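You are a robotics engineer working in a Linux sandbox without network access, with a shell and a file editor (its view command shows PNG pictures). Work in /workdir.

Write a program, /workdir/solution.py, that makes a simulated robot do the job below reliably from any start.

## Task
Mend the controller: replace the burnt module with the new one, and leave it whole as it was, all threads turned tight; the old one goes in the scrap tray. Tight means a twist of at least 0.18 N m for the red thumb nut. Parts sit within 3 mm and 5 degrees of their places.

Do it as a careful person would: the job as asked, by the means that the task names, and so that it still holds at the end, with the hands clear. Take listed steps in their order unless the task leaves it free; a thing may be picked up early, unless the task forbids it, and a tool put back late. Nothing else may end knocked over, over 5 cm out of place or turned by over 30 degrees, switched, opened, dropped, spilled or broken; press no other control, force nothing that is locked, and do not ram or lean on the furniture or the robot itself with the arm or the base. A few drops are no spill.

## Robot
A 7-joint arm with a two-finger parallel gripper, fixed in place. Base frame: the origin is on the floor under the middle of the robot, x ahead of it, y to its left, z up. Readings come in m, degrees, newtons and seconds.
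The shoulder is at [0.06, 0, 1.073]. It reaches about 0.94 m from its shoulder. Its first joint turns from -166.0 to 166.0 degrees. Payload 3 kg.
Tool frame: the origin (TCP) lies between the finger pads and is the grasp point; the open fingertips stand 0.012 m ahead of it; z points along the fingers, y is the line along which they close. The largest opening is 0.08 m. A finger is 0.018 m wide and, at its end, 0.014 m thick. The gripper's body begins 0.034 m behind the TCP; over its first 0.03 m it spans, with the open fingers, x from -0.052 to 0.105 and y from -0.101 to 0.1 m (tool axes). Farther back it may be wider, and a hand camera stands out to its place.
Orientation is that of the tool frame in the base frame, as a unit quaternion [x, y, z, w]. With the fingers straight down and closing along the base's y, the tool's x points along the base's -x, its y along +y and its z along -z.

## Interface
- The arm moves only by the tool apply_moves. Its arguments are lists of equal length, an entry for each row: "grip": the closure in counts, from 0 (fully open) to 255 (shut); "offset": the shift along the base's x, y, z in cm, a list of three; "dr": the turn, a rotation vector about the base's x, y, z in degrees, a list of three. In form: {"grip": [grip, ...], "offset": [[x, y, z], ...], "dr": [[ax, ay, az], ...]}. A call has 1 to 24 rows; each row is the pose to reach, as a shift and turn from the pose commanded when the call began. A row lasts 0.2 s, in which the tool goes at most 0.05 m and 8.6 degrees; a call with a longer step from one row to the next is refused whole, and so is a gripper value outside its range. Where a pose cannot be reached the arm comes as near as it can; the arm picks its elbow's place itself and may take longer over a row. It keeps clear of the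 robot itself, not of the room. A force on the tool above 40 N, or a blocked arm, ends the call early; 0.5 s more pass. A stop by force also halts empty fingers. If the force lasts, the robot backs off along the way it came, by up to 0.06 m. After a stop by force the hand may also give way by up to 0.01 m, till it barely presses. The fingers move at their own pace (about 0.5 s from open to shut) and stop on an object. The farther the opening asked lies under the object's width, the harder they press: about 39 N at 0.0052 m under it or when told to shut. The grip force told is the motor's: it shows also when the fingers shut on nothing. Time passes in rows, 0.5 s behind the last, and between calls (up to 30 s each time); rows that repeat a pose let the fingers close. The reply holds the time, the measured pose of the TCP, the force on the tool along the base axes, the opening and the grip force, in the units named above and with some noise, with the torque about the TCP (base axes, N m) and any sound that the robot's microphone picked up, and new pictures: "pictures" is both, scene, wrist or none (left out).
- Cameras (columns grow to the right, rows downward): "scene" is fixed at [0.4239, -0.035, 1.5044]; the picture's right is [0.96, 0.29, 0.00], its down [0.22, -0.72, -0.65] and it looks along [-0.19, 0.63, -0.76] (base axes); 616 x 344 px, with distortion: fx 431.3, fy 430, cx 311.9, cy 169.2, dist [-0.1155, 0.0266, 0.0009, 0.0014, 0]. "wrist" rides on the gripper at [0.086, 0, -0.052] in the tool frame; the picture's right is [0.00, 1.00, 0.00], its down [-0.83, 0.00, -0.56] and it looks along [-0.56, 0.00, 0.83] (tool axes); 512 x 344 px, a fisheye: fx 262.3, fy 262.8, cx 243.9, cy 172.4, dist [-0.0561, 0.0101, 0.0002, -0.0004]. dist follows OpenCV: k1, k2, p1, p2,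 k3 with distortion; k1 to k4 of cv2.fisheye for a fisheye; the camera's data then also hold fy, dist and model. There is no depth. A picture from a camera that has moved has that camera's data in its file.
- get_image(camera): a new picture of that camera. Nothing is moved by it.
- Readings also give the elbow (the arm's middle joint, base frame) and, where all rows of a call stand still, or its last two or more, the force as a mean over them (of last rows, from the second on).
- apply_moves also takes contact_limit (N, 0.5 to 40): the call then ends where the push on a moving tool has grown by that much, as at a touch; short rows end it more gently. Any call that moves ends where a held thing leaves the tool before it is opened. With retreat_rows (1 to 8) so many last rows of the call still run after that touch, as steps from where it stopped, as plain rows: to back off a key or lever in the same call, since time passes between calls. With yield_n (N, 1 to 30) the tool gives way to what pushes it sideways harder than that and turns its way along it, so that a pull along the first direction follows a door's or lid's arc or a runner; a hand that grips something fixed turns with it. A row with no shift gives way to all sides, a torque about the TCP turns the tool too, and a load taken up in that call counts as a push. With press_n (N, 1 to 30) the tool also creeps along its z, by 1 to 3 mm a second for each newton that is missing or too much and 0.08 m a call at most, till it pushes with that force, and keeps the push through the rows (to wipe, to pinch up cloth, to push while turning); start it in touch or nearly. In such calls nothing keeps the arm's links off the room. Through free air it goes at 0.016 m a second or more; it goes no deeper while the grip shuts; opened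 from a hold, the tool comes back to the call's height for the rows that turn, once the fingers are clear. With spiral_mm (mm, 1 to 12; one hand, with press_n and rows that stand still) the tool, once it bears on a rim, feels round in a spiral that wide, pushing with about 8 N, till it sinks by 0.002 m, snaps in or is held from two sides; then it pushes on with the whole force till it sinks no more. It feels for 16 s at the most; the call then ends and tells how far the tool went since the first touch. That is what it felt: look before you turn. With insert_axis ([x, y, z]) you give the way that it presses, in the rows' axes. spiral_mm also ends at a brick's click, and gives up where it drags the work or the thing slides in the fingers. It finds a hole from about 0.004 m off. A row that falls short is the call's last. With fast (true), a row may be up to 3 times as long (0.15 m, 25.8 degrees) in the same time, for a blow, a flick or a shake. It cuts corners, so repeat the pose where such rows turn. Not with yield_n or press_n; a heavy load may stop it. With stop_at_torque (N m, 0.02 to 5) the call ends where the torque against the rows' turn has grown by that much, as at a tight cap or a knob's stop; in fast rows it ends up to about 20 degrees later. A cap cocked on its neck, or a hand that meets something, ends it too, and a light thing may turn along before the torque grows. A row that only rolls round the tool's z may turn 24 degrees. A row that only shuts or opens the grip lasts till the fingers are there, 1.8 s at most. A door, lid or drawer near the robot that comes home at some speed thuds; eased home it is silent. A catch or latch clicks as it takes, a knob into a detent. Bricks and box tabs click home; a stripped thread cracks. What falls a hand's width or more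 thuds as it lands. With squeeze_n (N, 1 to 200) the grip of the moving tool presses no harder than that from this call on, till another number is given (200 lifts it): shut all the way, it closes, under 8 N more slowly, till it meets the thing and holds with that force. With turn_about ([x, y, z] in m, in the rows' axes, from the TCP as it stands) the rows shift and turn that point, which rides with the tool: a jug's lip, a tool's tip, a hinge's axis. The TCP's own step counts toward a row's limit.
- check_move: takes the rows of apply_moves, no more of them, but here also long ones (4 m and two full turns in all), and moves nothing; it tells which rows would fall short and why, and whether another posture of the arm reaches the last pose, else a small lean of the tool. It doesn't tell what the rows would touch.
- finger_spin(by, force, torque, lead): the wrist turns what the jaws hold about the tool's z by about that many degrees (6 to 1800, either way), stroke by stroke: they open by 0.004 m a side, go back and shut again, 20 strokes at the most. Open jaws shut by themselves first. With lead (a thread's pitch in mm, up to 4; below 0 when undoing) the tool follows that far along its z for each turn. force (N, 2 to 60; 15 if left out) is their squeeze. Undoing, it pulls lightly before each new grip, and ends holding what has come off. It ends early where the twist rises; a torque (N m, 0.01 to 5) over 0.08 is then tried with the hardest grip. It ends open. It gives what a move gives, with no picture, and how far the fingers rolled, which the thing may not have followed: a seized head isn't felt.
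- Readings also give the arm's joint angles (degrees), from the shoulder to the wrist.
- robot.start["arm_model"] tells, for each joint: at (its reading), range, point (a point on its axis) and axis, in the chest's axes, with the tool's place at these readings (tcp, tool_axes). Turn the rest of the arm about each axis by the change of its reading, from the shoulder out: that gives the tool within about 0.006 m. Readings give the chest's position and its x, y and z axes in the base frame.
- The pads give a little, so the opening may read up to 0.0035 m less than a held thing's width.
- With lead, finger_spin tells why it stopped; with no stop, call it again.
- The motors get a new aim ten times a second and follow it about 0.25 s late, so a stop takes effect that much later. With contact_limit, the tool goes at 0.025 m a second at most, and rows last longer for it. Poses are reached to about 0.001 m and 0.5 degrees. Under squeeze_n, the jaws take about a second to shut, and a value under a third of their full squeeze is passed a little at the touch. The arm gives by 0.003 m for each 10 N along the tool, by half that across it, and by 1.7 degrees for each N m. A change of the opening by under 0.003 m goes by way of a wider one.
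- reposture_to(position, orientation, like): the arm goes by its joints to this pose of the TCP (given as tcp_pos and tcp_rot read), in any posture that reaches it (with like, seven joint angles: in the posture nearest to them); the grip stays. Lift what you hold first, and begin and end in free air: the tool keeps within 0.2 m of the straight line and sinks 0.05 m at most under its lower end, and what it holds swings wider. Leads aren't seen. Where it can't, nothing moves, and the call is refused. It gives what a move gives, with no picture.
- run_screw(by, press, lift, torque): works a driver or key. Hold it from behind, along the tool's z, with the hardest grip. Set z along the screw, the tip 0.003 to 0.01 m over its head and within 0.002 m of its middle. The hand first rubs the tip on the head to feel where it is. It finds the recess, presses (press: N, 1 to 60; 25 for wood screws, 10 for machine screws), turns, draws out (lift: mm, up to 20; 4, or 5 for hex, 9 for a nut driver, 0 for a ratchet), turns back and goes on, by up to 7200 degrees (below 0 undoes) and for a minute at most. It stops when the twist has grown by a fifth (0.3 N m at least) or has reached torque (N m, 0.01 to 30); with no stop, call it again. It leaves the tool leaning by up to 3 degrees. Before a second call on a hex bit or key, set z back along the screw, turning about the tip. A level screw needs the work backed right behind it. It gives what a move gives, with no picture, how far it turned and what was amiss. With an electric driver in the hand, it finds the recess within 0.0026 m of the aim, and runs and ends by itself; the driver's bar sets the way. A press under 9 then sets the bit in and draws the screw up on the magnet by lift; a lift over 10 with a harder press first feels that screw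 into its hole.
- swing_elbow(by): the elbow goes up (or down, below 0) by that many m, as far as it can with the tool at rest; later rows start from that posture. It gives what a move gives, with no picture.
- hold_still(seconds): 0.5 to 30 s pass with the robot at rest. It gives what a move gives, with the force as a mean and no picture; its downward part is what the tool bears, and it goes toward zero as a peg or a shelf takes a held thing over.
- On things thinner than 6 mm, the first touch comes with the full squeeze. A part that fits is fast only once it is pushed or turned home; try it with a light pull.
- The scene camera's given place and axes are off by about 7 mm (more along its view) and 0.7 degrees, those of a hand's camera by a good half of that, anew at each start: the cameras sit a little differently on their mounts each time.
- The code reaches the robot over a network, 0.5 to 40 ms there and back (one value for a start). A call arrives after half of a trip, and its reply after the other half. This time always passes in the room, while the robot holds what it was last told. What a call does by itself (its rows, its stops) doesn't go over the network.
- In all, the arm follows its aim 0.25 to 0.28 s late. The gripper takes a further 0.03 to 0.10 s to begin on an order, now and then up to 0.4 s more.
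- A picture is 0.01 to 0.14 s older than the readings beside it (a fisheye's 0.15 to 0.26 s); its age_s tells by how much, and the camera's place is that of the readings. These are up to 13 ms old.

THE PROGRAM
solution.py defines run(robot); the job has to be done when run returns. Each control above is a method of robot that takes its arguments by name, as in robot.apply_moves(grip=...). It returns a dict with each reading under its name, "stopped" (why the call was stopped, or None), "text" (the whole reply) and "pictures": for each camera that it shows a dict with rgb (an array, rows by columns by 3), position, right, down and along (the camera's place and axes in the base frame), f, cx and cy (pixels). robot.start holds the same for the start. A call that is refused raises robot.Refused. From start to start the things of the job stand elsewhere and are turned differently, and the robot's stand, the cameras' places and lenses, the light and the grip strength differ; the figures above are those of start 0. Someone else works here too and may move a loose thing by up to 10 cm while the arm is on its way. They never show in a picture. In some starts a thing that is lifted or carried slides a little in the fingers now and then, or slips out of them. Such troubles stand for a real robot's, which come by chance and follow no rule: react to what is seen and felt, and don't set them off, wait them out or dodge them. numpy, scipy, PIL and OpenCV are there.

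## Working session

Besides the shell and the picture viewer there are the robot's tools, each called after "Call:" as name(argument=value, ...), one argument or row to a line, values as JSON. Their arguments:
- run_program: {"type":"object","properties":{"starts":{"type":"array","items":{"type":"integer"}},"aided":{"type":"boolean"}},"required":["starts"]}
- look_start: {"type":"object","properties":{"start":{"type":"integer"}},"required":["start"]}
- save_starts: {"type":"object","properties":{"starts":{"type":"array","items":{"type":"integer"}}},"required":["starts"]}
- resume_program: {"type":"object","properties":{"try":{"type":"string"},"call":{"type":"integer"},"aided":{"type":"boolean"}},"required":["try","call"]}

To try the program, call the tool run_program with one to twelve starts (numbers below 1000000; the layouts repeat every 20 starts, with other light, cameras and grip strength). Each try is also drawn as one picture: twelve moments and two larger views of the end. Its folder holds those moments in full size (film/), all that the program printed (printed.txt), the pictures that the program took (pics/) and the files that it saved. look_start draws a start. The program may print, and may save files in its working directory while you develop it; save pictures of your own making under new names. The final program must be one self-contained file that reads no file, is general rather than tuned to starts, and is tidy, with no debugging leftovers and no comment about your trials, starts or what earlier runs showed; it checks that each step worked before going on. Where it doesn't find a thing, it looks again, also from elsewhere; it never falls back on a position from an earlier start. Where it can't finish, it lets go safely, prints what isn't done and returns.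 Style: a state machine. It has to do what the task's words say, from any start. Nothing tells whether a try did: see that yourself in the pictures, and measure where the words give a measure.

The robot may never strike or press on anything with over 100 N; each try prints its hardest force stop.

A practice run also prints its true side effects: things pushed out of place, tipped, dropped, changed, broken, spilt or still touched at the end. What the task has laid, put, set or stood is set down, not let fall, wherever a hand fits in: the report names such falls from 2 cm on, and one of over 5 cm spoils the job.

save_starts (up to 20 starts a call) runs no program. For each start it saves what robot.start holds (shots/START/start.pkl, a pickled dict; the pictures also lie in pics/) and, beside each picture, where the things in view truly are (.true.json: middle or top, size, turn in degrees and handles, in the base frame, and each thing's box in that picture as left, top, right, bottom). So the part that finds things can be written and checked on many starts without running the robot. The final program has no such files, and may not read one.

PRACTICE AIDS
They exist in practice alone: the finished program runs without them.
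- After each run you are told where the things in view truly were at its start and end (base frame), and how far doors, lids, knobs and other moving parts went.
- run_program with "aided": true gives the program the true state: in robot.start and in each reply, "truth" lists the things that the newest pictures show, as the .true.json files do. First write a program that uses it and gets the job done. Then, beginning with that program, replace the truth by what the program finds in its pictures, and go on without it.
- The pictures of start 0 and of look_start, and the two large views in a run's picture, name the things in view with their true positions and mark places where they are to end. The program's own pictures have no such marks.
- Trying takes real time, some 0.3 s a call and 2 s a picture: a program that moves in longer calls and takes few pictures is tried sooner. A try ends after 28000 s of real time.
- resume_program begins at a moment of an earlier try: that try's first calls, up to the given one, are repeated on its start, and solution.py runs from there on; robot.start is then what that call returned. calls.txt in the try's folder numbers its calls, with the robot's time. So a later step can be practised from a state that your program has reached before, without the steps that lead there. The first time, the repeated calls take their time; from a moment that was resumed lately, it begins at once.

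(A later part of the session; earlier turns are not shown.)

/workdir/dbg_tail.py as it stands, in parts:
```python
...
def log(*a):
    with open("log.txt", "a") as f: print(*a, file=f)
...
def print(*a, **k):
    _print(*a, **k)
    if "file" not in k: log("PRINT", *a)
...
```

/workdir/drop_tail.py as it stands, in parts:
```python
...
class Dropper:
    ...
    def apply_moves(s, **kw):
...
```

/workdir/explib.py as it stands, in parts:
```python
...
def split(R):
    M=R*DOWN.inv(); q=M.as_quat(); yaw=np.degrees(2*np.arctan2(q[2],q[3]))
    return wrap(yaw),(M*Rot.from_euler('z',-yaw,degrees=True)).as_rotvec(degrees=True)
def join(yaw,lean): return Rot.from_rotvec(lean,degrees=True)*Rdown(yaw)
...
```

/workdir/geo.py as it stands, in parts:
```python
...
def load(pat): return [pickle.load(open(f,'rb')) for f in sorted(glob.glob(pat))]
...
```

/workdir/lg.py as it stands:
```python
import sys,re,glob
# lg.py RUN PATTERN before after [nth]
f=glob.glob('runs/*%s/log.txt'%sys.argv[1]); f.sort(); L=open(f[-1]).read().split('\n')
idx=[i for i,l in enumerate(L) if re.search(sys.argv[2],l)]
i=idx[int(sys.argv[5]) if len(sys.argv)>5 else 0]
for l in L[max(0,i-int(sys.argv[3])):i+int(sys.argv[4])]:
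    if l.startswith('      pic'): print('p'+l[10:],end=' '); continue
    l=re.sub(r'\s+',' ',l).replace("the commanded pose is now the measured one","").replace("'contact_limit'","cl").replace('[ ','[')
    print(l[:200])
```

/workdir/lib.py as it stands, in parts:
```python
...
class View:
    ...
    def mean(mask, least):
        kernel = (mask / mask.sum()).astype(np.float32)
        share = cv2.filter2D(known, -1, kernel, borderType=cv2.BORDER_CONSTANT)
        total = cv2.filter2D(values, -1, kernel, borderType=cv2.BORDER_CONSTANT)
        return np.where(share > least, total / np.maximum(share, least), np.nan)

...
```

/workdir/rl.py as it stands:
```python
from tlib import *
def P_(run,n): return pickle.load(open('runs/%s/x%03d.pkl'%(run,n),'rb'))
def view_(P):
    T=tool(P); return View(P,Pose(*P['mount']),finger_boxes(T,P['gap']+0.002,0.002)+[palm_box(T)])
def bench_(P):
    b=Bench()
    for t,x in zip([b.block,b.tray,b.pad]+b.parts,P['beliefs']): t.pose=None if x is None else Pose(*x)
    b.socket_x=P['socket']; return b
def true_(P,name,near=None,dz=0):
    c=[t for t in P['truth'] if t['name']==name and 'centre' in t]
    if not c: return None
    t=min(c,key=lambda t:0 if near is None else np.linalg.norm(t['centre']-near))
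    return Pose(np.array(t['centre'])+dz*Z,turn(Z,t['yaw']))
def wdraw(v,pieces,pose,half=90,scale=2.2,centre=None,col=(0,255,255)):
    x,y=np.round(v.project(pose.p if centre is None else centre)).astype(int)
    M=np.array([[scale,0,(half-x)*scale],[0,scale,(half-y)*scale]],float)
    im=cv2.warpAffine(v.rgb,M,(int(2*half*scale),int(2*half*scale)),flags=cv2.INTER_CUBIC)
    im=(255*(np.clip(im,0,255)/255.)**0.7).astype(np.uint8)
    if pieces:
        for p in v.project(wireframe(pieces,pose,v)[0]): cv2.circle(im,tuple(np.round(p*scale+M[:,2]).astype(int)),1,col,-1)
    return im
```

```bash
cd /workdir && python lg.py 013_start5001 "did not come down" 32 22
```

```text
 apply t=721 [-98.5 -0.5 75.1] yaw 6.0 lean 0.3 F [1.4, -0.1, 0.8] gap 33.1/0 q7 28 
 apply t=722 [-98.4 -0.7 95.2] yaw 6.0 lean 0.3 F [-0.4, 0.2, 0.0] gap 33.1/0 q7 28 
STATE t=722 FIND_THING thumb nut
 apply t=723 [-97.8 -0.9 138.5] yaw 0.1 lean 0.2 F [0.4, 0.6, -0.3] gap 33.1/0 q7 32 
p86  apply t=727 [-98.3 -0.6 138.4] yaw 79.9 lean 0.3 F [-0.1, -0.6, -0.7] gap 33.1/0 q7 -42 
p87  refit 0.92 [230.3 100.3 0.2] [0.4 -0.9 -0.1] -0.01
 recognise 1.42 thumb nut at [-98.3 0. 47. ] yaw 149.8 tilt 0.0 ERR [0.2 -0.7 0.9] dyaw 126.1 true tilt 0 (2 views, 0.2s)
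 inspect True thumb nut at [-98.3 0. 47. ] yaw 149.8 tilt 0.0 ERR [0.2 -0.7 0.9] dyaw 126.1 true tilt 0
STATE t=727 TIGHTEN_NUT thumb nut
 apply t=730 [-97.8 0.3 98.2] yaw -0.1 lean 0.4 F [0.1, -0.3, 0.4] gap 33.1/0 q7 32 
 apply t=731 [-97.8 0.3 98.2] yaw -0.1 lean 0.4 F [0.5, 0.6, 0.2] gap 40.3/0 q7 32 
p88  refit 0.98 [25.4 25.4 9.2] [-0. 0.3 0. ] 0.01
 apply t=733 [-97.8 0.6 72.7] yaw -0.1 lean 0.4 F [0.2, -1.1, -0.2] gap 40.3/0 q7 33 {cl: 6} 
 apply t=735 [-97.4 0.6 52.8] yaw -0.1 lean 0.3 F [0.1, 0.8, -0.4] gap 40.3/0 q7 33 {cl: 6} 
 apply t=736 [-97.3 0.7 53. ] yaw -0.1 lean 0.4 F [-0.9, 0.0, 0.0] gap 40.3/0 q7 33 {cl: 10} 
 apply t=737 [-97.7 0.3 53. ] yaw -0.2 lean 0.2 F [-0.9, 0.4, 0.4] gap 40.3/0 q7 33 {cl: 10} 
 apply t=738 [-98.7 0.5 49.8] yaw -0.2 lean 0.2 F [0.1, 0.2, -0.3] gap 40.3/0 q7 33 {cl: 6} 
 finge t=800 [-98.8 0.6 47.6] yaw -80.5 lean 0.2 F [1.1, -0.6, -0.1] gap 39.1/0 q7 105 {'by': 1800, 'lead': 1.0, 'force': 20, 'torque': 0.27} fingers rolled: 980.0 | strokes: 6
 apply t=801 [-98.5 0.5 50.4] yaw -80.5 lean 0.2 F [-0.1, 0.1, 0.1] gap 39.1/0 q7 105 {cl: 6} 
 finge t=860 [-98.3 0.7 47.5] yaw -81.1 lean 0.6 F [-0.2, 0.0, 0.1] gap 38.5/0 q7 105 {'by': 1800, 'lead': 1.0, 'force': 20, 'torque': 0.27} fingers rolled: 900.0 | strokes: 6
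 apply t=862 [-98.6 0.6 50.7] yaw -81.1 lean 0.6 F [0.3, 0.4, 0.9] gap 38.5/0 q7 105 {cl: 6} 
 finge t=930 [-99.4 0.3 49.7] yaw 132.4 lean 0.4 F [0.8, -0.1, 0.1] gap 38.6/0 q7 -94 {'by': 1800, 'lead': 1.0, 'force': 20, 'torque': 0.27} fingers rolled: 499.0 | strokes: 8
 apply t=932 [-99.2 0.5 50.4] yaw 132.4 lean 0.4 F [0.1, -0.5, 1.6] gap 38.6/0 q7 -94 {cl: 6} 
 finge t=1000 [-99. 0.5 50.1] yaw 40.2 lean 1.1 F [0.2, 0.1, 0.6] gap 38.6/0 q7 -8 {'by': 1800, 'lead': 1.0, 'force': 20, 'torque': 0.27} fingers rolled: 449.0 | strokes: 9
 apply t=1001 [-99. 0.5 50.1] yaw 40.2 lean 1.1 F [1.0, 0.3, 0.7] gap 38.6/0 q7 -8 {cl: 6} 
 finge t=1061 [-99.9 0.6 50.1] yaw 4.1 lean 1.2 F [0.7, 0.5, 0.0] gap 38.6/0 q7 26 {'by': 1800, 'lead': 1.0, 'force': 20, 'torque': 0.27} fingers rolled: 446.0 | strokes: 7
 apply t=1062 [-99.9 0.6 50.1] yaw 4.1 lean 1.2 F [0.2, -0.2, 0.2] gap 44.3/0 q7 26 
 apply t=1064 [-99.7 0.7 72.5] yaw 4.1 lean 1.2 F [0.2, 0.6, -0.9] gap 44.3/0 q7 26 
 apply t=1065 [-100.8 0.3 91.9] yaw 4.1 lean 1.2 F [-1.1, -0.6, 0.1] gap 44.3/0 q7 26 
PRINT Could not tighten a thumb nut this time: it did not come down tight on the bar.
STATE t=1065 FIND_THING controller
 apply t=1067 [-0.2 0.4 130.3] yaw 0.3 lean 0.3 F [-0.1, 0.6, 0.6] gap 44.3/0 q7 21 
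p89  apply t=1070 [-0.3 0.3 130.1] yaw -79.8 lean 0.3 F [-0.3, 0.4, 0.4] gap 44.3/0 q7 96 
p90  recognise 0.84 controller at [-2. 1.7 -0.3] yaw -0.1 tilt 0.0 ERR [-0.3 0.5 -0.5] dyaw -0.8 true tilt 0 (2 views, 0.1s)
 inspect True controller at [0. 0. 0.] yaw 0.0 tilt 0.0 ERR [-0.3 0.5 -0.5] dyaw -0.8 true tilt 0
STATE t=1070 SURVEY_BENCH None
 apply t=1073 [169.8 -152. 174.9] yaw -0.0 lean 4.3 F [-0.9, -0.2, -0.7] gap 44.3/0 q7 6 
p91  apply t=1076 [-1.1 -52.1 175.2] yaw 0.2 lean 4.4 F [0.4, 0.3, 0.1] gap 44.3/0 q7 21 
p92  apply t=1078 [-170.4 -152.3 174.9] yaw 0.2 lean 4.4 F [0.1, 0.1, -0.6] gap 44.3/0 q7 39 
p93  refit 0.46 [230.3 100.3 0.2] [1.6 -0.2 0. ] -0.05
 recognise 0.65 scrap tray at [55.1 -133.1 -33.1] yaw 165.3 tilt 0.0 ERR [0.6 -0.4 -0.6] dyaw -0.5 true tilt 0 (3 views, 0.2s)
 recognise 0.30 scrap tray at [62.2 -127.4 -32.7] yaw -105.2 tilt 0.0 ERR [7.8 5.3 -0.1] dyaw 89.0 true tilt 0 (3 views, 0.2s)
 recognise 0.28 scrap tray at [-383.9 -45.4 -32.7] yaw 95.9 tilt 0.0 ERR [-438.4 87.2 -0.1] dyaw -69.9 true tilt 0 (3 views, 0.2s)
 recognise 0.28 scrap tray at [-433.3 -32.4 -32.7] yaw 88.3 tilt 0.0 ERR [-487.7 100.3 -0.1] dyaw -77.5 true tilt 0 (3 views, 0.2s)
 recognise 0.59 foam pad at [-167.8 -124.8 -38.5] yaw 3.3 tilt 0.0 ERR [-0.1 1. -0.1] dyaw -0.5 true tilt 0 (3 views, 0.2s)
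 recognise 0.17 foam pad at [-376.7 299.7 -39. ] yaw 40.7 tilt 0.0 ERR [-209. 425.6 -0.5] dyaw 36.9 true tilt 0 (3 views, 0.2s)
```

```bash
cd /workdir && grep -n "finge" runs/013_start5001/log.txt | sed 's/  */ /g' | cut -c1-330; grep -h "gap 25\.[0-9]/" runs/013_start5001/log.txt | head -3 | sed 's/  */ /g'; for d in runs/011_* runs/013_*; do echo -n "$d  grip "; grep -oh "gap 2[45]\.[0-9]/[0-9]*" $d/log.txt | cut -d/ -f2 | sort -n | uniq -c | sort -rn | head -1 | awk '{printf "%s  ", $2}'; grep "finge.*'by': 1800" $d/log.txt | sed -E 's/.*\} //; s/fingers rolled: //; s/strokes: //; s/stopped.*(torque)[^|]*/STOP /' | cut -c1-26 | tr '\n' ';' ; echo; done
```

```text
74: finge t=155 [-99.1 -0.1 48.4] yaw -130.5 lean 0.3 F [0.2, -0.6, -0.3] gap 39.2/0 q7 -186 {'by': -1800, 'lead': -1.0, 'force': 20} fingers rolled: -950.0 | strokes: 6
75: finge t=227 [-99. -0.1 51.4] yaw -130.5 lean 0.8 F [1.1, -0.1, -0.3] gap 39.2/0 q7 -186 {'by': -1800, 'lead': -1.0, 'force': 20} fingers rolled: -900.0 | strokes: 6
76: finge t=270 [-99.5 0.1 58. ] yaw -130.3 lean 0.9 F [-0.1, 0.2, 0.7] gap 25.1/20 q7 -187 {'by': -1800, 'lead': -1.0, 'force': 20} fingers rolled: -540.0 | strokes: 4 | stopped: it has come off its thread and is still held
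87:PRINT Could not put a thumb nut aside this time: the thumb nut slipped out of the fingers.
129: finge t=378 [97.9 0.5 49.2] yaw -130.0 lean 0.6 F [0.4, 0.1, 0.1] gap 39.0/0 q7 -195 {'by': -1800, 'lead': -1.0, 'force': 20} fingers rolled: -950.0 | strokes: 6
130: finge t=451 [97.4 0.5 52. ] yaw -129.5 lean 0.6 F [0.1, -0.4, -0.9] gap 39.0/0 q7 -196 {'by': -1800, 'lead': -1.0, 'force': 20} fingers rolled: -900.0 | strokes: 6
131: finge t=481 [97.7 1. 58.3] yaw -129.5 lean 0.7 F [-0.6, 1.0, 0.2] gap 25.2/19 q7 -196 {'by': -1800, 'lead': -1.0, 'force': 20} fingers rolled: -360.0 | strokes: 3 | stopped: it has come off its thread and is still held
417: finge t=800 [-98.8 0.6 47.6] yaw -80.5 lean 0.2 F [1.1, -0.6, -0.1] gap 39.1/0 q7 105 {'by': 1800, 'lead': 1.0, 'force': 20, 'torque': 0.27} fingers rolled: 980.0 | strokes: 6
419: finge t=860 [-98.3 0.7 47.5] yaw -81.1 lean 0.6 F [-0.2, 0.0, 0.1] gap 38.5/0 q7 105 {'by': 1800, 'lead': 1.0, 'force': 20, 'torque': 0.27} fingers rolled: 900.0 | strokes: 6
421: finge t=930 [-99.4 0.3 49.7] yaw 132.4 lean 0.4 F [0.8, -0.1, 0.1] gap 38.6/0 q7 -94 {'by': 1800, 'lead': 1.0, 'force': 20, 'torque': 0.27} fingers rolled: 499.0 | strokes: 8
423: finge t=1000 [-99. 0.5 50.1] yaw 40.2 lean 1.1 F [0.2, 0.1, 0.6] gap 38.6/0 q7 -8 {'by': 1800, 'lead': 1.0, 'force': 20, 'torque': 0.27} fingers rolled: 449.0 | strokes: 9
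425: finge t=1061 [-99.9 0.6 50.1] yaw 4.1 lean 1.2 F [0.7, 0.5, 0.0] gap 38.6/0 q7 26 {'by': 1800, 'lead': 1.0, 'force': 20, 'torque': 0.27} fingers rolled: 446.0 | strokes: 7
473: finge t=1110 [-98.7 0.3 50.6] yaw -27.4 lean 0.1 F [0.2, -0.8, -0.1] gap 38.5/0 q7 54 {'by': 1800, 'lead': 1.0, 'force': 20, 'torque': 0.27} fingers rolled: 23.0 | strokes: 2 | stopped: the twist at the wrist rose to the torque asked for
548: finge t=1233 [98.4 0.5 47.6] yaw -111.0 lean 0.8 F [-1.0, -0.3, -0.5] gap 38.5/0 q7 117 {'by': 1800, 'lead': 1.0, 'force': 20, 'torque': 0.27} fingers rolled: 1010.0 | strokes: 7
550: finge t=1294 [98.3 0.8 46.5] yaw -111.2 lean 1.3 F [0.7, -0.7, 0.5] gap 38.3/0 q7 117 {'by': 1800, 'lead': 1.0, 'force': 20, 'torque': 0.27} fingers rolled: 900.0 | strokes: 6
552: finge t=1356 [99.1 0.8 50.3] yaw 123.6 lean 1.0 F [0.1, 0.3, 0.7] gap 38.1/0 q7 -100 {'by': 1800, 'lead': 1.0, 'force': 20, 'torque': 0.27} fingers rolled: 473.0 | strokes: 7 | stopped: the twist at the wrist rose to the torque asked for
 finge t=270 [-99.5 0.1 58. ] yaw -130.3 lean 0.9 F [-0.1, 0.2, 0.7] gap 25.1/20 q7 -187 {'by': -1800, 'lead': -1.0, 'force': 20} fingers rolled: -540.0 | strokes: 4 | stopped: it has come off its thread and is still held
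 finge t=481 [97.7 1. 58.3] yaw -129.5 lean 0.7 F [-0.6, 1.0, 0.2] gap 25.2/19 q7 -196 {'by': -1800, 'lead': -1.0, 'force': 20} fingers rolled: -360.0 | strokes: 3 | stopped: it has come off its thread and is still held
 apply t=515 [25.1 -0.8 80. ] yaw 90.3 lean 0.4 F [0.3, 0.3, -0.6] gap 25.7/0 q7 -61 
runs/011_start2010  grip 37  1000.0 | 7;900.0 | 6;461.0 | 7 | STOP ;1020.0 | 7;900.0 | 6;657.0 | 8 | STOP ;
runs/011_start2111  grip 41  1000.0 | 7;900.0 | 6;286.0 | 4 | STOP ;1020.0 | 7;900.0 | 6;260.0 | 4 | STOP ;
runs/011_start2213  grip 36  1030.0 | 7;890.0 | 6;259.0 | 5 | STOP ;1050.0 | 7;900.0 | 6;233.0 | 5 | STOP ;
runs/011_start2314  grip 43  1010.0 | 7;900.0 | 6;260.0 | 4 | STOP ;1030.0 | 7;900.0 | 6;234.0 | 4 | STOP ;
runs/011_start2418  grip 34  1020.0 | 7;900.0 | 6;259.0 | 4 | STOP ;1040.0 | 7;900.0 | 6;233.0 | 4 | STOP ;
runs/011_start2519  grip 0  
runs/011_start2602  grip 40  1000.0 | 7;900.0 | 6;311.0 | 5 | STOP ;1020.0 | 7;900.0 | 6;260.0 | 4 | STOP ;
runs/011_start2704  grip 45  1050.0 | 7;900.0 | 6;233.0 | 4 | STOP ;1040.0 | 7;900.0 | 6;234.0 | 4 | STOP ;
runs/011_start2805  grip 0  990.0 | 7;900.0 | 6;376.0 | 6 | STOP ;1020.0 | 7;900.0 | 6;260.0 | 4 | STOP ;
runs/011_start2912  grip 0  
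runs/011_start3000  grip 38  1010.0 | 7;900.0 | 6;285.0 | 4 | STOP ;1030.0 | 7;900.0 | 6;507.0 | 7 | STOP ;
runs/011_start3108  grip 32  1020.0 | 7;900.0 | 6;260.0 | 4 | STOP ;1030.0 | 7;900.0 | 6;260.0 | 4 | STOP ;
runs/013_start2519  grip 33  990.0 | 7;900.0 | 6;285.0 | 4 | STOP ;1020.0 | 7;900.0 | 6;234.0 | 4 | STOP ;
runs/013_start2912  grip 32  1030.0 | 7;900.0 | 6;319.0 | 7 | STOP ;1040.0 | 7;900.0 | 6;260.0 | 4 | STOP ;
runs/013_start5001  grip 0  980.0 | 6;900.0 | 6;499.0 | 8;449.0 | 9;446.0 | 7;23.0 | 2 | STOP ;1010.0 | 7;900.0 | 6;473.0 | 7 | STOP ;
runs/013_start6002  grip 41  1000.0 | 7;900.0 | 6;285.0 | 4 | STOP ;1020.0 | 7;900.0 | 6;258.0 | 5 | STOP ;
runs/013_start7003  grip 0  
runs/013_start8004  grip 43  1050.0 | 7;900.0 | 6;479.0 | 7;342.0 | 6 | STOP ;1040.0 | 7;900.0 | 6;433.0 | 7;346.0 | 6 | STOP ;
```

```bash
cd /workdir && cat > blk.py <<'EOF'
import sys,glob,pickle,re
from rl import *
for d in sorted(glob.glob('runs/%s*'%sys.argv[1])):
    L=open(d+'/log.txt').read().split('\n'); st=''; stof={}
    for l in L:
        if l.startswith('STATE'): st=l.split()[2]+'@'+l.split()[1][2:]
        if l.startswith('      pic'): stof[int(l.split()[1])]=st
    last=None; out=[]
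    for f in sorted(glob.glob(d+'/x*.pkl')):
        P=pickle.load(open(f,'rb')); n=int(f[-7:-4])
        t=[t for t in P['truth'] or [] if t['name']=='power module' and 'centre' in t]
        if len(t)<2: continue
        c=sorted([np.array(x['centre']) for x in t],key=lambda p:p[0]); mid=(c[0]+c[1])/2; yaw=np.degrees(np.arctan2(*(c[1]-c[0])[1::-1]))
        if last and (np.linalg.norm(mid-last[0])>0.0015 or abs(yaw-last[1])>1.0): out.append('p%d %s d=%.1f yaw%+.1f'%(n,stof.get(n),np.linalg.norm(mid-last[0])*1e3,yaw-last[1]))
        last=(mid,yaw)
    print(d[5:],'; '.join(out))
EOF
python blk.py 013; python blk.py 011; grep -n "finge" runs/013_start8004/log.txt | sed 's/  */ /g' | cut -c1-250
```

```text
013_start2519 
013_start2912 
013_start5001 
013_start6002 
013_start7003 
013_start8004 p28 UNSCREW_NUT@285 d=5.6 yaw-2.9; p143 FIND_THING@1479 d=7.8 yaw-4.0
011_start2010 
011_start2111 
011_start2213 
011_start2314 
011_start2418 
011_start2519 
011_start2602 
011_start2704 p28 UNSCREW_NUT@267 d=3.0 yaw-1.1; p147 FIND_THING@1277 d=7.3 yaw-3.4
011_start2805 
011_start2912 
011_start3000 
011_start3108 p28 UNSCREW_NUT@262 d=1.6 yaw-0.6
75: finge t=155 [-98.3 -0.6 48.6] yaw -179.8 lean 0.3 F [-0.1, 0.1, 0.2] gap 39.2/0 q7 -185 {'by': -1800, 'lead': -1.0, 'force': 20} fingers rolled: -900.0 | strokes: 6
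76: finge t=229 [-99.2 0.4 52.2] yaw -169.7 lean 0.4 F [0.2, 0.5, -0.1] gap 38.8/0 q7 -194 {'by': -1800, 'lead': -1.0, 'force': 20} fingers rolled: -910.0 | strokes: 6
77: finge t=260 [-97.8 -0.5 58.1] yaw -169.4 lean 0.7 F [0.2, -0.4, 0.8] gap 25.0/17 q7 -194 {'by': -1800, 'lead': -1.0, 'force': 20} fingers rolled: -360.0 | strokes: 3 | stopped: it has come off its thread and is still held
124: finge t=364 [98.8 -4.4 49.3] yaw 161.1 lean 2.5 F [-0.6, -0.3, -0.1] gap 39.5/0 q7 -194 {'by': -1800, 'lead': -1.0, 'force': 20} fingers rolled: -880.0 | strokes: 6
125: finge t=439 [99.4 -5.7 52.4] yaw 151.9 lean 2.5 F [0.7, -0.7, 0.2] gap 39.4/0 q7 -185 {'by': -1800, 'lead': -1.0, 'force': 20} fingers rolled: -890.0 | strokes: 6
126: finge t=484 [99.9 -9.9 59.9] yaw 152.0 lean 2.6 F [0.0, -0.1, -0.1] gap 24.6/17 q7 -185 {'by': -1800, 'lead': -1.0, 'force': 20} fingers rolled: -540.0 | strokes: 4 | stopped: it has come off its thread and is still held
137:PRINT Could not put a thumb nut aside this time: the thumb nut slipped out of the fingers.
246:PRINT Could not put the clamp bar aside this time: the clamp bar slipped out of the fingers.
362:PRINT Could not fit the new module this time: the new module slipped out of the fingers.
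625: finge t=1000 [-97.6 -0.2 47.3] yaw -150.6 lean 0.4 F [-0.3, 0.1, 0.0] gap 38.4/0 q7 119 {'by': 1800, 'lead': 1.0, 'force': 20, 'torque': 0.27} fingers rolled: 1050.0 | strokes: 7
627: finge t=1063 [-97.9 -1. 48.4] yaw -151.0 lean 0.7 F [0.1, 1.0, 0.1] gap 38.0/0 q7 119 {'by': 1800, 'lead': 1.0, 'force': 20, 'torque': 0.27} fingers rolled: 900.0 | strokes: 6
629: finge t=1127 [-99.7 -0.6 50.4] yaw 92.1 lean 1.0 F [0.1, 0.0, -0.1] gap 38.0/0 q7 -99 {'by': 1800, 'lead': 1.0, 'force': 20, 'torque': 0.27} fingers rolled: 479.0 | strokes: 7
631: finge t=1179 [-96.9 -0.9 51.3] yaw 169.1 lean 0.8 F [0.0, 0.1, 0.0] gap 38.5/0 q7 -171 {'by': 1800, 'lead': 1.0, 'force': 20, 'torque': 0.27} fingers rolled: 342.0 | strokes: 6 | stopped: the twist at the wrist rose to the torque asked for
705: finge t=1304 [ 99.3 -12.5 48.3] yaw -141.3 lean 0.8 F [-0.3, -0.1, 0.4] gap 39.5/0 q7 101 {'by': 1800, 'lead': 1.0, 'force': 20, 'torque': 0.27} fingers rolled: 1040.0 | strokes: 7
707: finge t=1368 [ 97.3 -13.5 48.7] yaw -142.3 lean 0.6 F [0.2, 0.2, -0.7] gap 38.4/0 q7 102 {'by': 1800, 'lead': 1.0, 'force': 20, 'torque': 0.27} fingers rolled: 900.0 | strokes: 6
709: finge t=1428 [ 97.8 -14.1 50.1] yaw -43.2 lean 0.3 F [-0.4, 0.5, -0.7] gap 38.4/0 q7 7 {'by': 1800, 'lead': 1.0, 'force': 20, 'torque': 0.27} fingers rolled: 433.0 | strokes: 7
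711: finge t=1476 [ 97.6 -14.8 50.5] yaw -28.7 lean 0.3 F [0.0, 1.6, 0.5] gap 38.5/0 q7 -7 {'by': 1800, 'lead': 1.0, 'force': 20, 'torque': 0.27} fingers rolled: 346.0 | strokes: 6 | stopped: the twist at the wrist rose to the torque asked for
```

```bash
cd /workdir && grep -n "finger_spin" runs/013_start5001/calls.txt runs/013_start8004/calls.txt | cut -c1-150; cat exp_tail.py | head -30
```

```text
runs/013_start5001/calls.txt:41:41 154.6 s finger_spin
runs/013_start5001/calls.txt:42:42 226.6 s finger_spin
runs/013_start5001/calls.txt:43:43 270.1 s finger_spin
runs/013_start5001/calls.txt:71:71 378.3 s finger_spin
runs/013_start5001/calls.txt:72:72 450.9 s finger_spin
runs/013_start5001/calls.txt:73:73 481.4 s finger_spin
runs/013_start5001/calls.txt:250:250 799.5 s finger_spin
runs/013_start5001/calls.txt:252:252 860.4 s finger_spin
runs/013_start5001/calls.txt:254:254 930.5 s finger_spin
runs/013_start5001/calls.txt:256:256 1000.1 s finger_spin
runs/013_start5001/calls.txt:258:258 1061.2 s finger_spin
runs/013_start5001/calls.txt:282:282 1110.1 s finger_spin
runs/013_start5001/calls.txt:330:330 1233.2 s finger_spin
runs/013_start5001/calls.txt:332:332 1294.5 s finger_spin
runs/013_start5001/calls.txt:334:334 1355.7 s finger_spin
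runs/013_start8004/calls.txt:43:43 155.0 s finger_spin
runs/013_start8004/calls.txt:44:44 228.9 s finger_spin
runs/013_start8004/calls.txt:45:45 260.5 s finger_spin
runs/013_start8004/calls.txt:74:74 364.3 s finger_spin
runs/013_start8004/calls.txt:75:75 439.0 s finger_spin
runs/013_start8004/calls.txt:76:76 484.2 s finger_spin
runs/013_start8004/calls.txt:386:386 1000.2 s finger_spin
runs/013_start8004/calls.txt:388:388 1062.7 s finger_spin
runs/013_start8004/calls.txt:390:390 1127.3 s finger_spin
runs/013_start8004/calls.txt:392:392 1178.9 s finger_spin
runs/013_start8004/calls.txt:439:439 1304.2 s finger_spin
runs/013_start8004/calls.txt:441:441 1367.7 s finger_spin
runs/013_start8004/calls.txt:443:443 1428.0 s finger_spin
runs/013_start8004/calls.txt:445:445 1475.9 s finger_spin

import pickle
def run(robot):
    rng=np.random.default_rng(1); out=[]
    def go(kind,offs,**k):
        r=robot.apply_moves(grip=[0]*len(offs),offset=[(100*np.array(o)).tolist() for o in offs],dr=[[0,0,0]]*len(offs),**k)
        out.append((kind,np.array(offs[-1]),np.array(r['tcp_pos']),np.array(r['tcp_rot']),r['time']))
    go('init',[[0.03*k,0.015*k,-0.012*k] for k in range(1,9)])
    for size in (0.0002,0.0005,0.001,0.003,0.01):
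        for i in range(8):
            d=unit(rng.normal(size=3))*size
            go('tiny %g'%size,[d,d]); go('tiny %g'%size,[-d,-d])
    for i in range(6):
        go('down',[[0,0,-0.002*k] for k in (1,2,3,4,5,5)],contact_limit=4); go('up',[[0,0,0.01]]*2)
    for i in range(6):
        go('down rest',[[0,0,-0.002*k] for k in (1,2,3,4,5,5,5,5,5,5)]); go('still',[[0,0,0]]*3); go('up',[[0,0,0.01]]*2)
    for i in range(12): go('step down',[[0,0,-0.001]]*2)
    pickle.dump(out,open('moves.pkl','wb'))
```

View /workdir/runs/013_start8004/film.png

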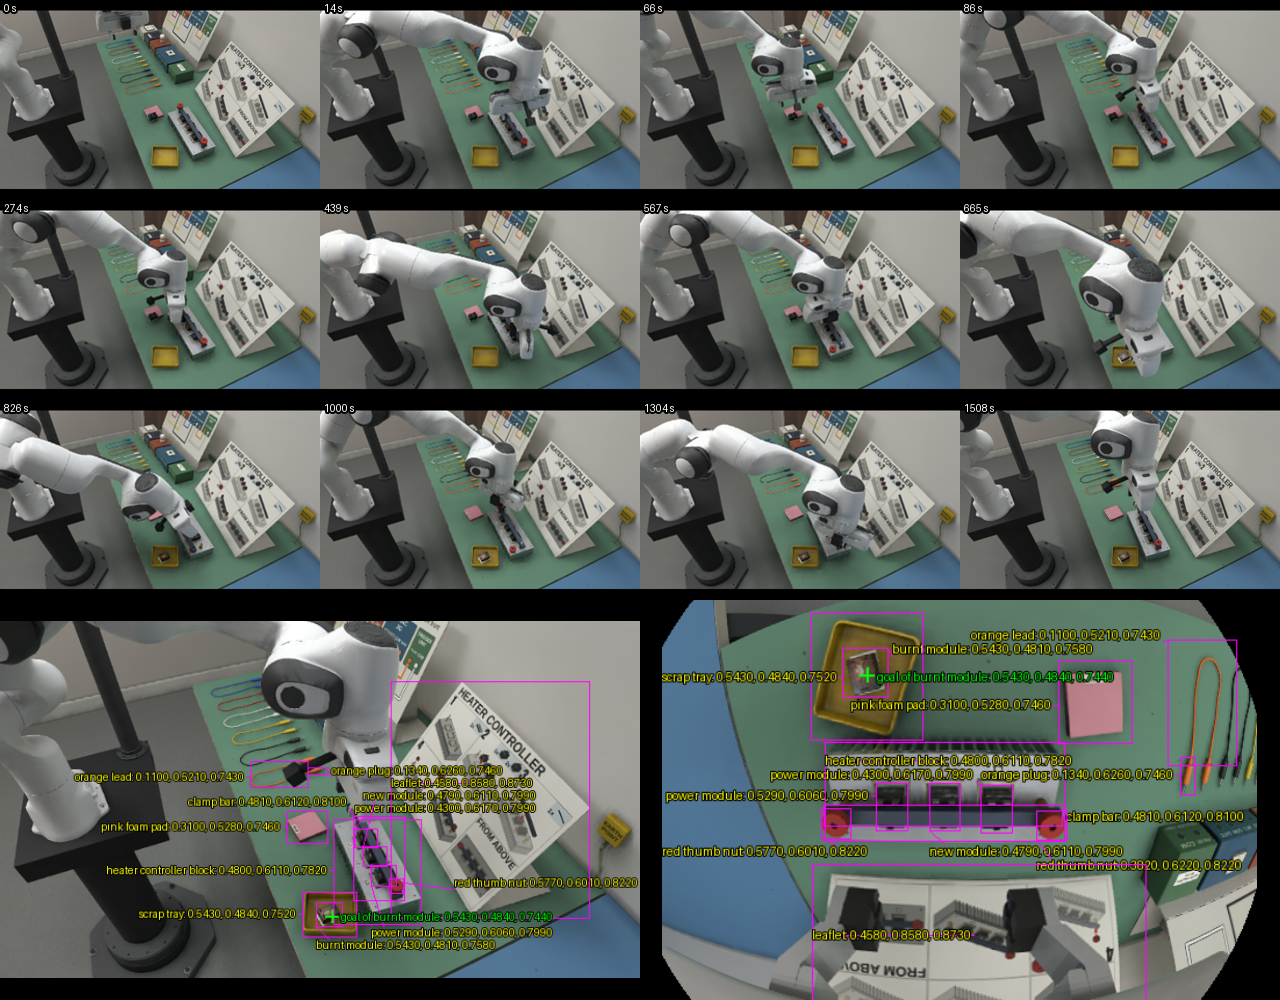

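```bash
cd /workdir && cat > solution.py <<'EOF'
import numpy as np
from scipy.spatial.transform import Rotation
def run(robot):
    r=robot.start
    def show(tag,r):
        R=Rotation.from_quat(r['tcp_rot']).as_matrix()
        print(tag,'yaw %.1f'%np.degrees(np.arctan2(R[1,0],R[0,0])),'T',r['torque'],'F',r['ft_force'],'gap %.1f/%.0f'%(r['finger_gap']*1e3,r['grasp_force']),np.round(np.array(r['tcp_pos'])*1e3,1),r['stopped'] and r['stopped'][:60])
    show('start',r)
    print(r['text'][:600])
    r=robot.hold_still(seconds=1); show('still',r)
    r=robot.apply_moves(grip=[255]*4,offset=[[0,0,0]]*4,dr=[[0,0,0]]*4,squeeze_n=200); show('shut',r)
    for k in range(8):
        r=robot.apply_moves(grip=[255]*3,offset=[[0,0,0]]*3,dr=[[0,0,-1.0]]*3); show('+1',r)
    for k in range(3):
        r=robot.apply_moves(grip=[255]*3,offset=[[0,0,0]]*3,dr=[[0,0,-2.5],[0,0,-5.0],[0,0,-5.0]]); show('+5',r)
    for k in range(10):
        r=robot.apply_moves(grip=[255]*3,offset=[[0,0,0]]*3,dr=[[0,0,1.0]]*3); show('-1',r)
    for k in range(6):
        r=robot.apply_moves(grip=[255]*3,offset=[[0,0,0]]*3,dr=[[0,0,2.5],[0,0,5.0],[0,0,5.0]]); show('-5',r)
EOF
```

```text
(no output)
```

Call:
resume_program(
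  try="013_start5001",
  call=254,
  aided=true,
)

```text
start 5001: the program ran to its end; ended at 964 s after 29 calls; force stops 0; side effects: switch nut1 is still touched; picture: runs/014_start5001/film.png
truly, at the start (base frame, m): power module middle [0.357, 0.668, 0.799], turned -45.0 degrees; new module middle [0.173, 0.744, 0.754], turned -79.0 degrees; power module middle [0.428, 0.598, 0.799], turned -45.0 degrees; clamp bar middle [0.392, 0.633, 0.81], turned -45.0 degrees; red thumb nut middle [0.323, 0.702, 0.822], turned -45.0 degrees; red thumb nut middle [0.462, 0.564, 0.822], turned -45.0 degrees; burnt module middle [0.392, 0.633, 0.799], turned -45.0 degrees; scrap tray top [0.334, 0.501, 0.744], turned 120.0 degrees; pink foam pad middle [0.184, 0.665, 0.746], turned -42.0 degrees; orange lead middle [0.057, 0.821, 0.743]; scrap tray middle [0.334, 0.501, 0.752], turned 120.0 degrees; black lead middle [-0.015, 0.887, 0.743]; orange plug middle [0.148, 0.878, 0.746], turned -45.0 degrees
truly, at the end (base frame, m): power module middle [0.356, 0.667, 0.799], turned -45.0 degrees; new module middle [0.391, 0.632, 0.799], turned -45.0 degrees; power module middle [0.427, 0.597, 0.799], turned -45.0 degrees; clamp bar middle [0.391, 0.632, 0.81], turned -46.0 degrees; red thumb nut middle [0.322, 0.701, 0.822], turned -34.0 degrees; red thumb nut middle [0.435, 0.537, 0.792], turned 137.0 degrees; burnt module middle [0.334, 0.499, 0.758], turned -45.0 degrees; scrap tray top [0.334, 0.501, 0.744], turned 120.0 degrees; heater controller block middle [0.392, 0.632, 0.782], turned -45.0 degrees; pink foam pad middle [0.184, 0.665, 0.746], turned -42.0 degrees; leaflet middle [0.501, 0.805, 0.873], turned -56.0 degrees; scrap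 tray middle [0.334, 0.501, 0.752], turned 120.0 degrees; orange plug middle [0.148, 0.878, 0.746], turned -45.0 degrees; orange lead middle [0.057, 0.821, 0.743]; orange plug middle [0.115, 0.912, 0.746], turned -45.0 degrees; black plug middle [0.076, 0.945, 0.746], turned -45.0 degrees
 2.7, -0.2] gap 24.2/42 [322.1 701.5 834.4] None
+1 yaw -4.0 T [0.14, -0.03, 0.22] F [0.0, -1.4, 1.6] gap 24.2/41 [322.1 701.5 834.4] None
+1 yaw -4.9 T [0.11, 0.01, 0.23] F [-0.6, -2.5, 1.3] gap 24.2/41 [322.1 701.5 834.4] None
+1 yaw -6.0 T [0.16, 0.01, 0.23] F [0.3, -1.0, 0.6] gap 24.2/41 [322.  701.5 834.3] None
+1 yaw -6.9 T [-0.06, -0.06, 0.28] F [0.0, -2.9, 2.2] gap 24.2/41 [322.  701.5 834.3] None
+1 yaw -8.1 T [-0.25, 0.01, 0.18] F [0.8, -1.3, 0.8] gap 24.2/41 [322.  701.5 834.3] None
+1 yaw -8.8 T [0.18, 0.02, 0.21] F [0.6, 2.2, 0.2] gap 24.2/41 [322.  701.5 834.3] None
+1 yaw -10.1 T [-0.22, 0.0, 0.23] F [-0.8, -1.3, 0.8] gap 24.2/41 [322.  701.5 834.3] None
+1 yaw -10.7 T [-0.25, 0.04, 0.21] F [0.8, 0.6, 0.8] gap 24.2/41 [322.  701.6 834.3] None
+5 yaw -15.6 T [-0.12, 0.0, 0.39] F [-0.1, -1.5, 1.7] gap 24.2/41 [322.  701.6 834.3] None
+5 yaw -20.6 T [-0.16, -0.02, 0.47] F [0.2, -2.0, 1.3] gap 24.3/41 [321.8 701.7 834.2] None
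+5 yaw -25.7 T [0.11, -0.09, 0.36] F [0.0, 0.1, 1.3] gap 24.2/41 [322.2 701.7 834.2] None
-1 yaw -25.7 T [-0.24, 0.16, -0.02] F [0.0, 3.7, -0.2] gap 24.2/41 [322.2 701.6 834.2] None
-1 yaw -24.5 T [0.05, 0.01, -0.12] F [0.6, 2.8, -0.4] gap 24.1/41 [322.3 701.6 834.2] None
-1 yaw -23.5 T [-0.03, 0.04, 0.01] F [-0.4, -0.7, 2.5] gap 24.0/41 [322.2 701.5 834.2] None
-1 yaw -22.4 T [0.17, -0.08, 0.03] F [-0.4, 1.5, -0.1] gap 24.1/41 [322.2 701.5 834.2] None
-1 yaw -21.5 T [0.25, -0.09, 0.01] F [-0.8, 0.6, -0.4] gap 24.0/41 [322.3 701.5 834.2] None
-1 yaw -20.6 T [0.22, -0.1, -0.04] F [-0.1, -2.5, 0.1] gap 24.0/41 [322.1 701.6 834.1] None
-1 yaw -19.7 T [-0.27, 0.1, -0.09] F [0.4, 1.9, -0.1] gap 24.0/41 [322.1 701.5 834.2] None
-1 yaw -18.8 T [0.04, 0.08, -0.21] F [0.0, 0.5, -0.5] gap 24.0/41 [322.  701.6 834.2] None
-1 yaw -17.7 T [-0.25, 0.06, -0.21] F [0.0, -0.2, 0.5] gap 24.0/41 [322.  701.6 834.2] None
-1 yaw -16.8 T [0.2, 0.0, -0.11] F [1.2, -1.0, 0.9] gap 24.0/41 [322.  701.6 834.2] None
-5 yaw -12.0 T [0.26, 0.0, -0.2] F [-0.2, 0.6, -0.7] gap 24.0/40 [322.1 701.5 834.2] None
-5 yaw -6.9 T [0.24, 0.06, -0.18] F [-0.5, -2.7, 2.1] gap 24.0/41 [322.  701.4 834.1] None
-5 yaw -1.8 T [-0.25, -0.05, -0.19] F [-1.2, -1.7, 1.0] gap 24.0/41 [322.  701.4 834.1] None
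-5 yaw 3.2 T [0.07, 0.06, -0.18] F [0.5, -2.1, 2.6] gap 24.0/41 [321.9 701.3 834.1] None
-5 yaw 8.5 T [-0.03, -0.08, -0.06] F [0.4, -1.6, 0.1] gap 24.0/41 [321.9 701.3 834.1] None
-5 yaw 13.6 T [0.15, 0.11, -0.05] F [-0.4, -1.1, 1.9] gap 24.0/41 [322.  701.3 834.1] None
```

```bash
cd /workdir && head -24 runs/014_start5001/printed.txt | cut -c1-200; python - <<'EOF'
from rl import *
for n in (88,89,90,94,95,96):
    P=P_('013_start5001',n); print(n,[(t['centre'],t['yaw']) for t in P['truth'] if t['name']=='red thumb nut' and 'centre' in t])
print([t for t in P['truth'] if t['name']=='red thumb nut'][0])
EOF
```

```text
start yaw -3.3 T [-0.01, 0.03, -0.02] F [0.2, 0.1, 0.5] gap 38.3/0 [322.1 701.5 834.4] None
time: 930.5
tcp_pos: [0.3221, 0.7015, 0.8344]
tcp_rot: [1.0, -0.029, -0.003, -0.002]
ft_force: [0.2, 0.1, 0.5]
mean force: [0.15, 0.11, 0.03]
torque: [-0.01, 0.03, -0.02]
finger_gap: 0.0383
grasp_force: 0.2
joint angles: [49.5, 57.1, 29.2, 72.3, -28.5, 57.6, -94.1]
elbow: [0.2288, 0.2574, 1.1824]
chest position: [0.0001, -0.0001, 1.073]
chest axes: [[1.0, 0.0, 0.0], [0.0, 1.0, 0.0], [0.0, 0.0, 1.0]]
fingers rolled: 499.0
strokes: 8
still yaw -3.3 T [0.01, 0.02, 0.0] F [-0.6, 0.0, -0.5] gap 38.3/0 [322.1 701.5 834.4] None
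shut yaw -3.3 T [-0.29, -0.02, 0.03] F [-0.4, 2.7, -0.2] gap 24.2/42 [322.1 701.5 834.4] None
+1 yaw -4.0 T [0.14, -0.03, 0.22] F [0.0, -1.4, 1.6] gap 24.2/41 [322.1 701.5 834.4] None
+1 yaw -4.9 T [0.11, 0.01, 0.23] F [-0.6, -2.5, 1.3] gap 24.2/41 [322.1 701.5 834.4] None
+1 yaw -6.0 T [0.16, 0.01, 0.23] F [0.3, -1.0, 0.6] gap 24.2/41 [322.  701.5 834.3] None
+1 yaw -6.9 T [-0.06, -0.06, 0.28] F [0.0, -2.9, 2.2] gap 24.2/41 [322.  701.5 834.3] None
+1 yaw -8.1 T [-0.25, 0.01, 0.18] F [0.8, -1.3, 0.8] gap 24.2/41 [322.  701.5 834.3] None
+1 yaw -8.8 T [0.18, 0.02, 0.21] F [0.6, 2.2, 0.2] gap 24.2/41 [322.  701.5 834.3] None
+1 yaw -10.1 T [-0.22, 0.0, 0.23] F [-0.8, -1.3, 0.8] gap 24.2/41 [322.  701.5 834.3] None
88 [([0.323, 0.701, 0.828], -22.0), ([0.435, 0.537, 0.792], 137.0)]
89 [([0.322, 0.702, 0.822], -55.0), ([0.434, 0.538, 0.792], 137.0)]
90 [([0.322, 0.702, 0.822], -55.0), ([0.434, 0.538, 0.792], 137.0)]
94 [([0.322, 0.702, 0.822], -55.0), ([0.434, 0.538, 0.792], 137.0)]
95 [([0.322, 0.702, 0.822], -55.0), ([0.434, 0.538, 0.792], 137.0)]
96 [([0.322, 0.702, 0.822], -55.0), ([0.434, 0.538, 0.792], 137.0)]
{'name': 'red thumb nut', 'centre': [0.322, 0.702, 0.822], 'size': [0.026, 0.026, 0.015], 'yaw': -55.0, 'tilt': 0, 'foot_top_z': [0.815, 0.83]}
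```

```bash
cd /workdir && cat > solution.py <<'EOF'
import numpy as np
from scipy.spatial.transform import Rotation
def run(robot):
    def show(tag,r):
        print(tag,'t %.0f'%r['time'],'q7 %.0f'%r['joint angles'][6],'Tz %.2f'%r['torque'][2],'gap %.1f/%.0f'%(r['finger_gap']*1e3,r['grasp_force']),np.round(np.array(r['tcp_pos'])*1e3,1),r['stopped'] and r['stopped'][:90],[l for l in r['text'].split('\n') if l.startswith(('fingers','strokes','sound','heard'))])
    def roll(g,a,n=1):
        rows=[[0,0,-a*(k+1)/n] for k in range(n)]+[[0,0,-a]]
        return robot.apply_moves(grip=[g]*len(rows),offset=[[0,0,0]]*len(rows),dr=rows)
    r=robot.finger_spin(by=1800,lead=1.0,force=20); show('spin',r)
    if r['joint angles'][6]>20: r=roll(130,-80,10); show('back',r)
    r=roll(255,0,3); show('shut',r); T=[]
    for k in range(25):
        r=roll(255,3); T.append(r['torque'][2])
        if len(T)>2 and np.mean(T[-3:])>0.40: break
    print(T); show('end',r)
    r=roll(130,0,2); r=roll(255,0,3); T=[]
    for k in range(4):
        r=roll(255,1); T.append(r['torque'][2])
    print('regrip',T); T=[]
    for k in range(20):
        r=roll(255,-3); T.append(r['torque'][2])
    print('undo',T); show('end',r)
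EOF
```

```text
(no output)
```

Call:
resume_program(
  try="013_start5001",
  call=253,
  aided=true,
)

```text
start 5001: the program ran to its end; ended at 955 s after 53 calls; force stops 0; side effects: switch nut1 is still touched; picture: runs/015_start5001/film.png
truly, at the start (base frame, m): power module middle [0.357, 0.668, 0.799], turned -45.0 degrees; new module middle [0.173, 0.744, 0.754], turned -79.0 degrees; power module middle [0.428, 0.598, 0.799], turned -45.0 degrees; clamp bar middle [0.392, 0.633, 0.81], turned -45.0 degrees; red thumb nut middle [0.323, 0.702, 0.822], turned -45.0 degrees; red thumb nut middle [0.462, 0.564, 0.822], turned -45.0 degrees; burnt module middle [0.392, 0.633, 0.799], turned -45.0 degrees; scrap tray top [0.334, 0.501, 0.744], turned 120.0 degrees; pink foam pad middle [0.184, 0.665, 0.746], turned -42.0 degrees; orange lead middle [0.057, 0.821, 0.743]; scrap tray middle [0.334, 0.501, 0.752], turned 120.0 degrees; black lead middle [-0.015, 0.887, 0.743]; orange plug middle [0.148, 0.878, 0.746], turned -45.0 degrees
truly, at the end (base frame, m): power module middle [0.356, 0.667, 0.799], turned -45.0 degrees; new module middle [0.392, 0.632, 0.799], turned -45.0 degrees; power module middle [0.427, 0.597, 0.799], turned -45.0 degrees; clamp bar middle [0.391, 0.632, 0.81], turned -46.0 degrees; red thumb nut middle [0.322, 0.701, 0.822], turned -11.0 degrees; red thumb nut middle [0.435, 0.537, 0.792], turned 137.0 degrees; burnt module middle [0.334, 0.499, 0.758], turned -45.0 degrees; scrap tray top [0.334, 0.501, 0.744], turned 120.0 degrees; heater controller block middle [0.392, 0.632, 0.782], turned -45.0 degrees; pink foam pad middle [0.184, 0.665, 0.746], turned -42.0 degrees; leaflet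 middle [0.501, 0.805, 0.873], turned -56.0 degrees; scrap tray middle [0.334, 0.501, 0.752], turned 120.0 degrees; orange plug middle [0.148, 0.878, 0.746], turned -45.0 degrees; orange lead middle [0.057, 0.821, 0.743]; orange plug middle [0.115, 0.912, 0.746], turned -45.0 degrees; black plug middle [0.076, 0.945, 0.746], turned -45.0 degrees
spin t 904 q7 -37 Tz 0.00 gap 39.0/0 [322.6 700.8 835.2] it turns too hard, or the strokes slip, at about 0.36 N m ['fingers rolled: 326.0', 'strokes: 5']
shut t 906 q7 -37 Tz -0.03 gap 24.0/41 [322.6 700.8 835.2] None []
[0.23, 0.35, 0.21, 0.21, 0.3, 0.29, 0.45, 0.33, 0.19, 0.23, 0.12, 0.13, 0.01, 0.11, 0.14, 0.28, 0.28, 0.36, 0.28, 0.24, 0.16, 0.21, 0.1, 0.15, -0.01]
end t 929 q7 33 Tz -0.01 gap 24.1/42 [322.2 701.4 835. ] None []
regrip [0.14, 0.08, 0.09, 0.32]
undo [-0.38, -0.44, -0.43, -0.4, -0.1, -0.11, -0.21, -0.06, -0.18, -0.21, 0.05, -0.11, -0.06, 0.0, -0.07, 0.05, -0.03, -0.03, 0.04, 0.05]
end t 955 q7 -19 Tz 0.05 gap 24.0/41 [322.4 701.  835.1] None []
```

Call:
resume_program(
  try="013_start8004",
  call=442,
  aided=true,
)

```text
start 8004: the program ran to its end; ended at 1463 s after 53 calls; force stops 0; side effects: switch nut2 is still touched; picture: runs/016_start8004/film.png
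truly, at the start (base frame, m): power module middle [0.43, 0.625, 0.799], turned 0.0 degrees; new module middle [0.341, 0.514, 0.766], turned -176.0 degrees; power module middle [0.53, 0.625, 0.799], turned 0.0 degrees; clamp bar middle [0.48, 0.625, 0.81], turned 0.0 degrees; red thumb nut middle [0.382, 0.625, 0.822], turned 0.0 degrees; red thumb nut middle [0.578, 0.625, 0.822], turned 0.0 degrees; burnt module middle [0.48, 0.625, 0.799], turned 0.0 degrees; scrap tray top [0.543, 0.484, 0.744], turned -115.0 degrees; orange lead middle [0.11, 0.521, 0.743]; orange plug middle [0.134, 0.626, 0.746], turned 0.0 degrees; black lead middle [0.012, 0.517, 0.743]; orange plug middle [0.086, 0.626, 0.746], turned 0.0 degrees; pink foam pad middle [0.31, 0.528, 0.746], turned 5.0 degrees; black plug middle [0.036, 0.622, 0.746], turned 0.0 degrees; black plug middle [-0.012, 0.622, 0.746], turned 0.0 degrees; yellow plug middle [-0.061, 0.626, 0.746], turned 0.0 degrees
truly, at the end (base frame, m): power module middle [0.431, 0.616, 0.799], turned -6.0 degrees; new module middle [0.48, 0.61, 0.799], turned -6.0 degrees; power module middle [0.53, 0.605, 0.799], turned -6.0 degrees; clamp bar middle [0.482, 0.611, 0.81], turned -6.0 degrees; red thumb nut middle [0.383, 0.621, 0.822], turned 122.0 degrees; red thumb nut middle [0.578, 0.6, 0.822], turned -29.0 degrees; burnt module middle [0.543, 0.481, 0.758], turned 5.0 degrees; scrap tray top [0.543, 0.484, 0.744], turned -115.0 degrees; heater controller block middle [0.48, 0.61, 0.782], turned -6.0 degrees; scrap tray middle [0.543, 0.484, 0.752], turned -115.0 degrees; leaflet middle [0.458, 0.858, 0.873], turned -7.0 degrees; pink foam pad middle [0.31, 0.528, 0.746], turned 5.0 degrees; orange plug middle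 [0.134, 0.626, 0.746], turned 0.0 degrees
spin t 1411 q7 -102 Tz -0.01 gap 38.3/0 [576.4 602.  833. ] it turns too hard, or the strokes slip, at about 0.43 N m ['fingers rolled: 267.0', 'strokes: 5']
shut t 1413 q7 -102 Tz -0.03 gap 23.7/43 [576.4 602.  833. ] None []
[0.36, 0.21, 0.37, 0.17, 0.37, 0.37, 0.37, 0.27, 0.24, 0.1, 0.1, 0.12, 0.08, 0.22, 0.29, 0.26, 0.3, 0.36, 0.33, 0.1, 0.19, 0.03, 0.01, 0.11, 0.18]
end t 1437 q7 -31 Tz 0.18 gap 23.5/43 [576.7 602.6 833.6] None []
regrip [0.18, 0.33, 0.44, 0.33]
undo [-0.1, -0.27, -0.35, -0.39, -0.23, -0.44, -0.3, -0.18, -0.26, -0.21, -0.11, -0.12, -0.16, -0.13, -0.11, -0.13, -0.09, -0.07, -0.05, -0.04]
end t 1463 q7 -84 Tz -0.04 gap 24.1/43 [574.6 602.5 832.9] None []
```

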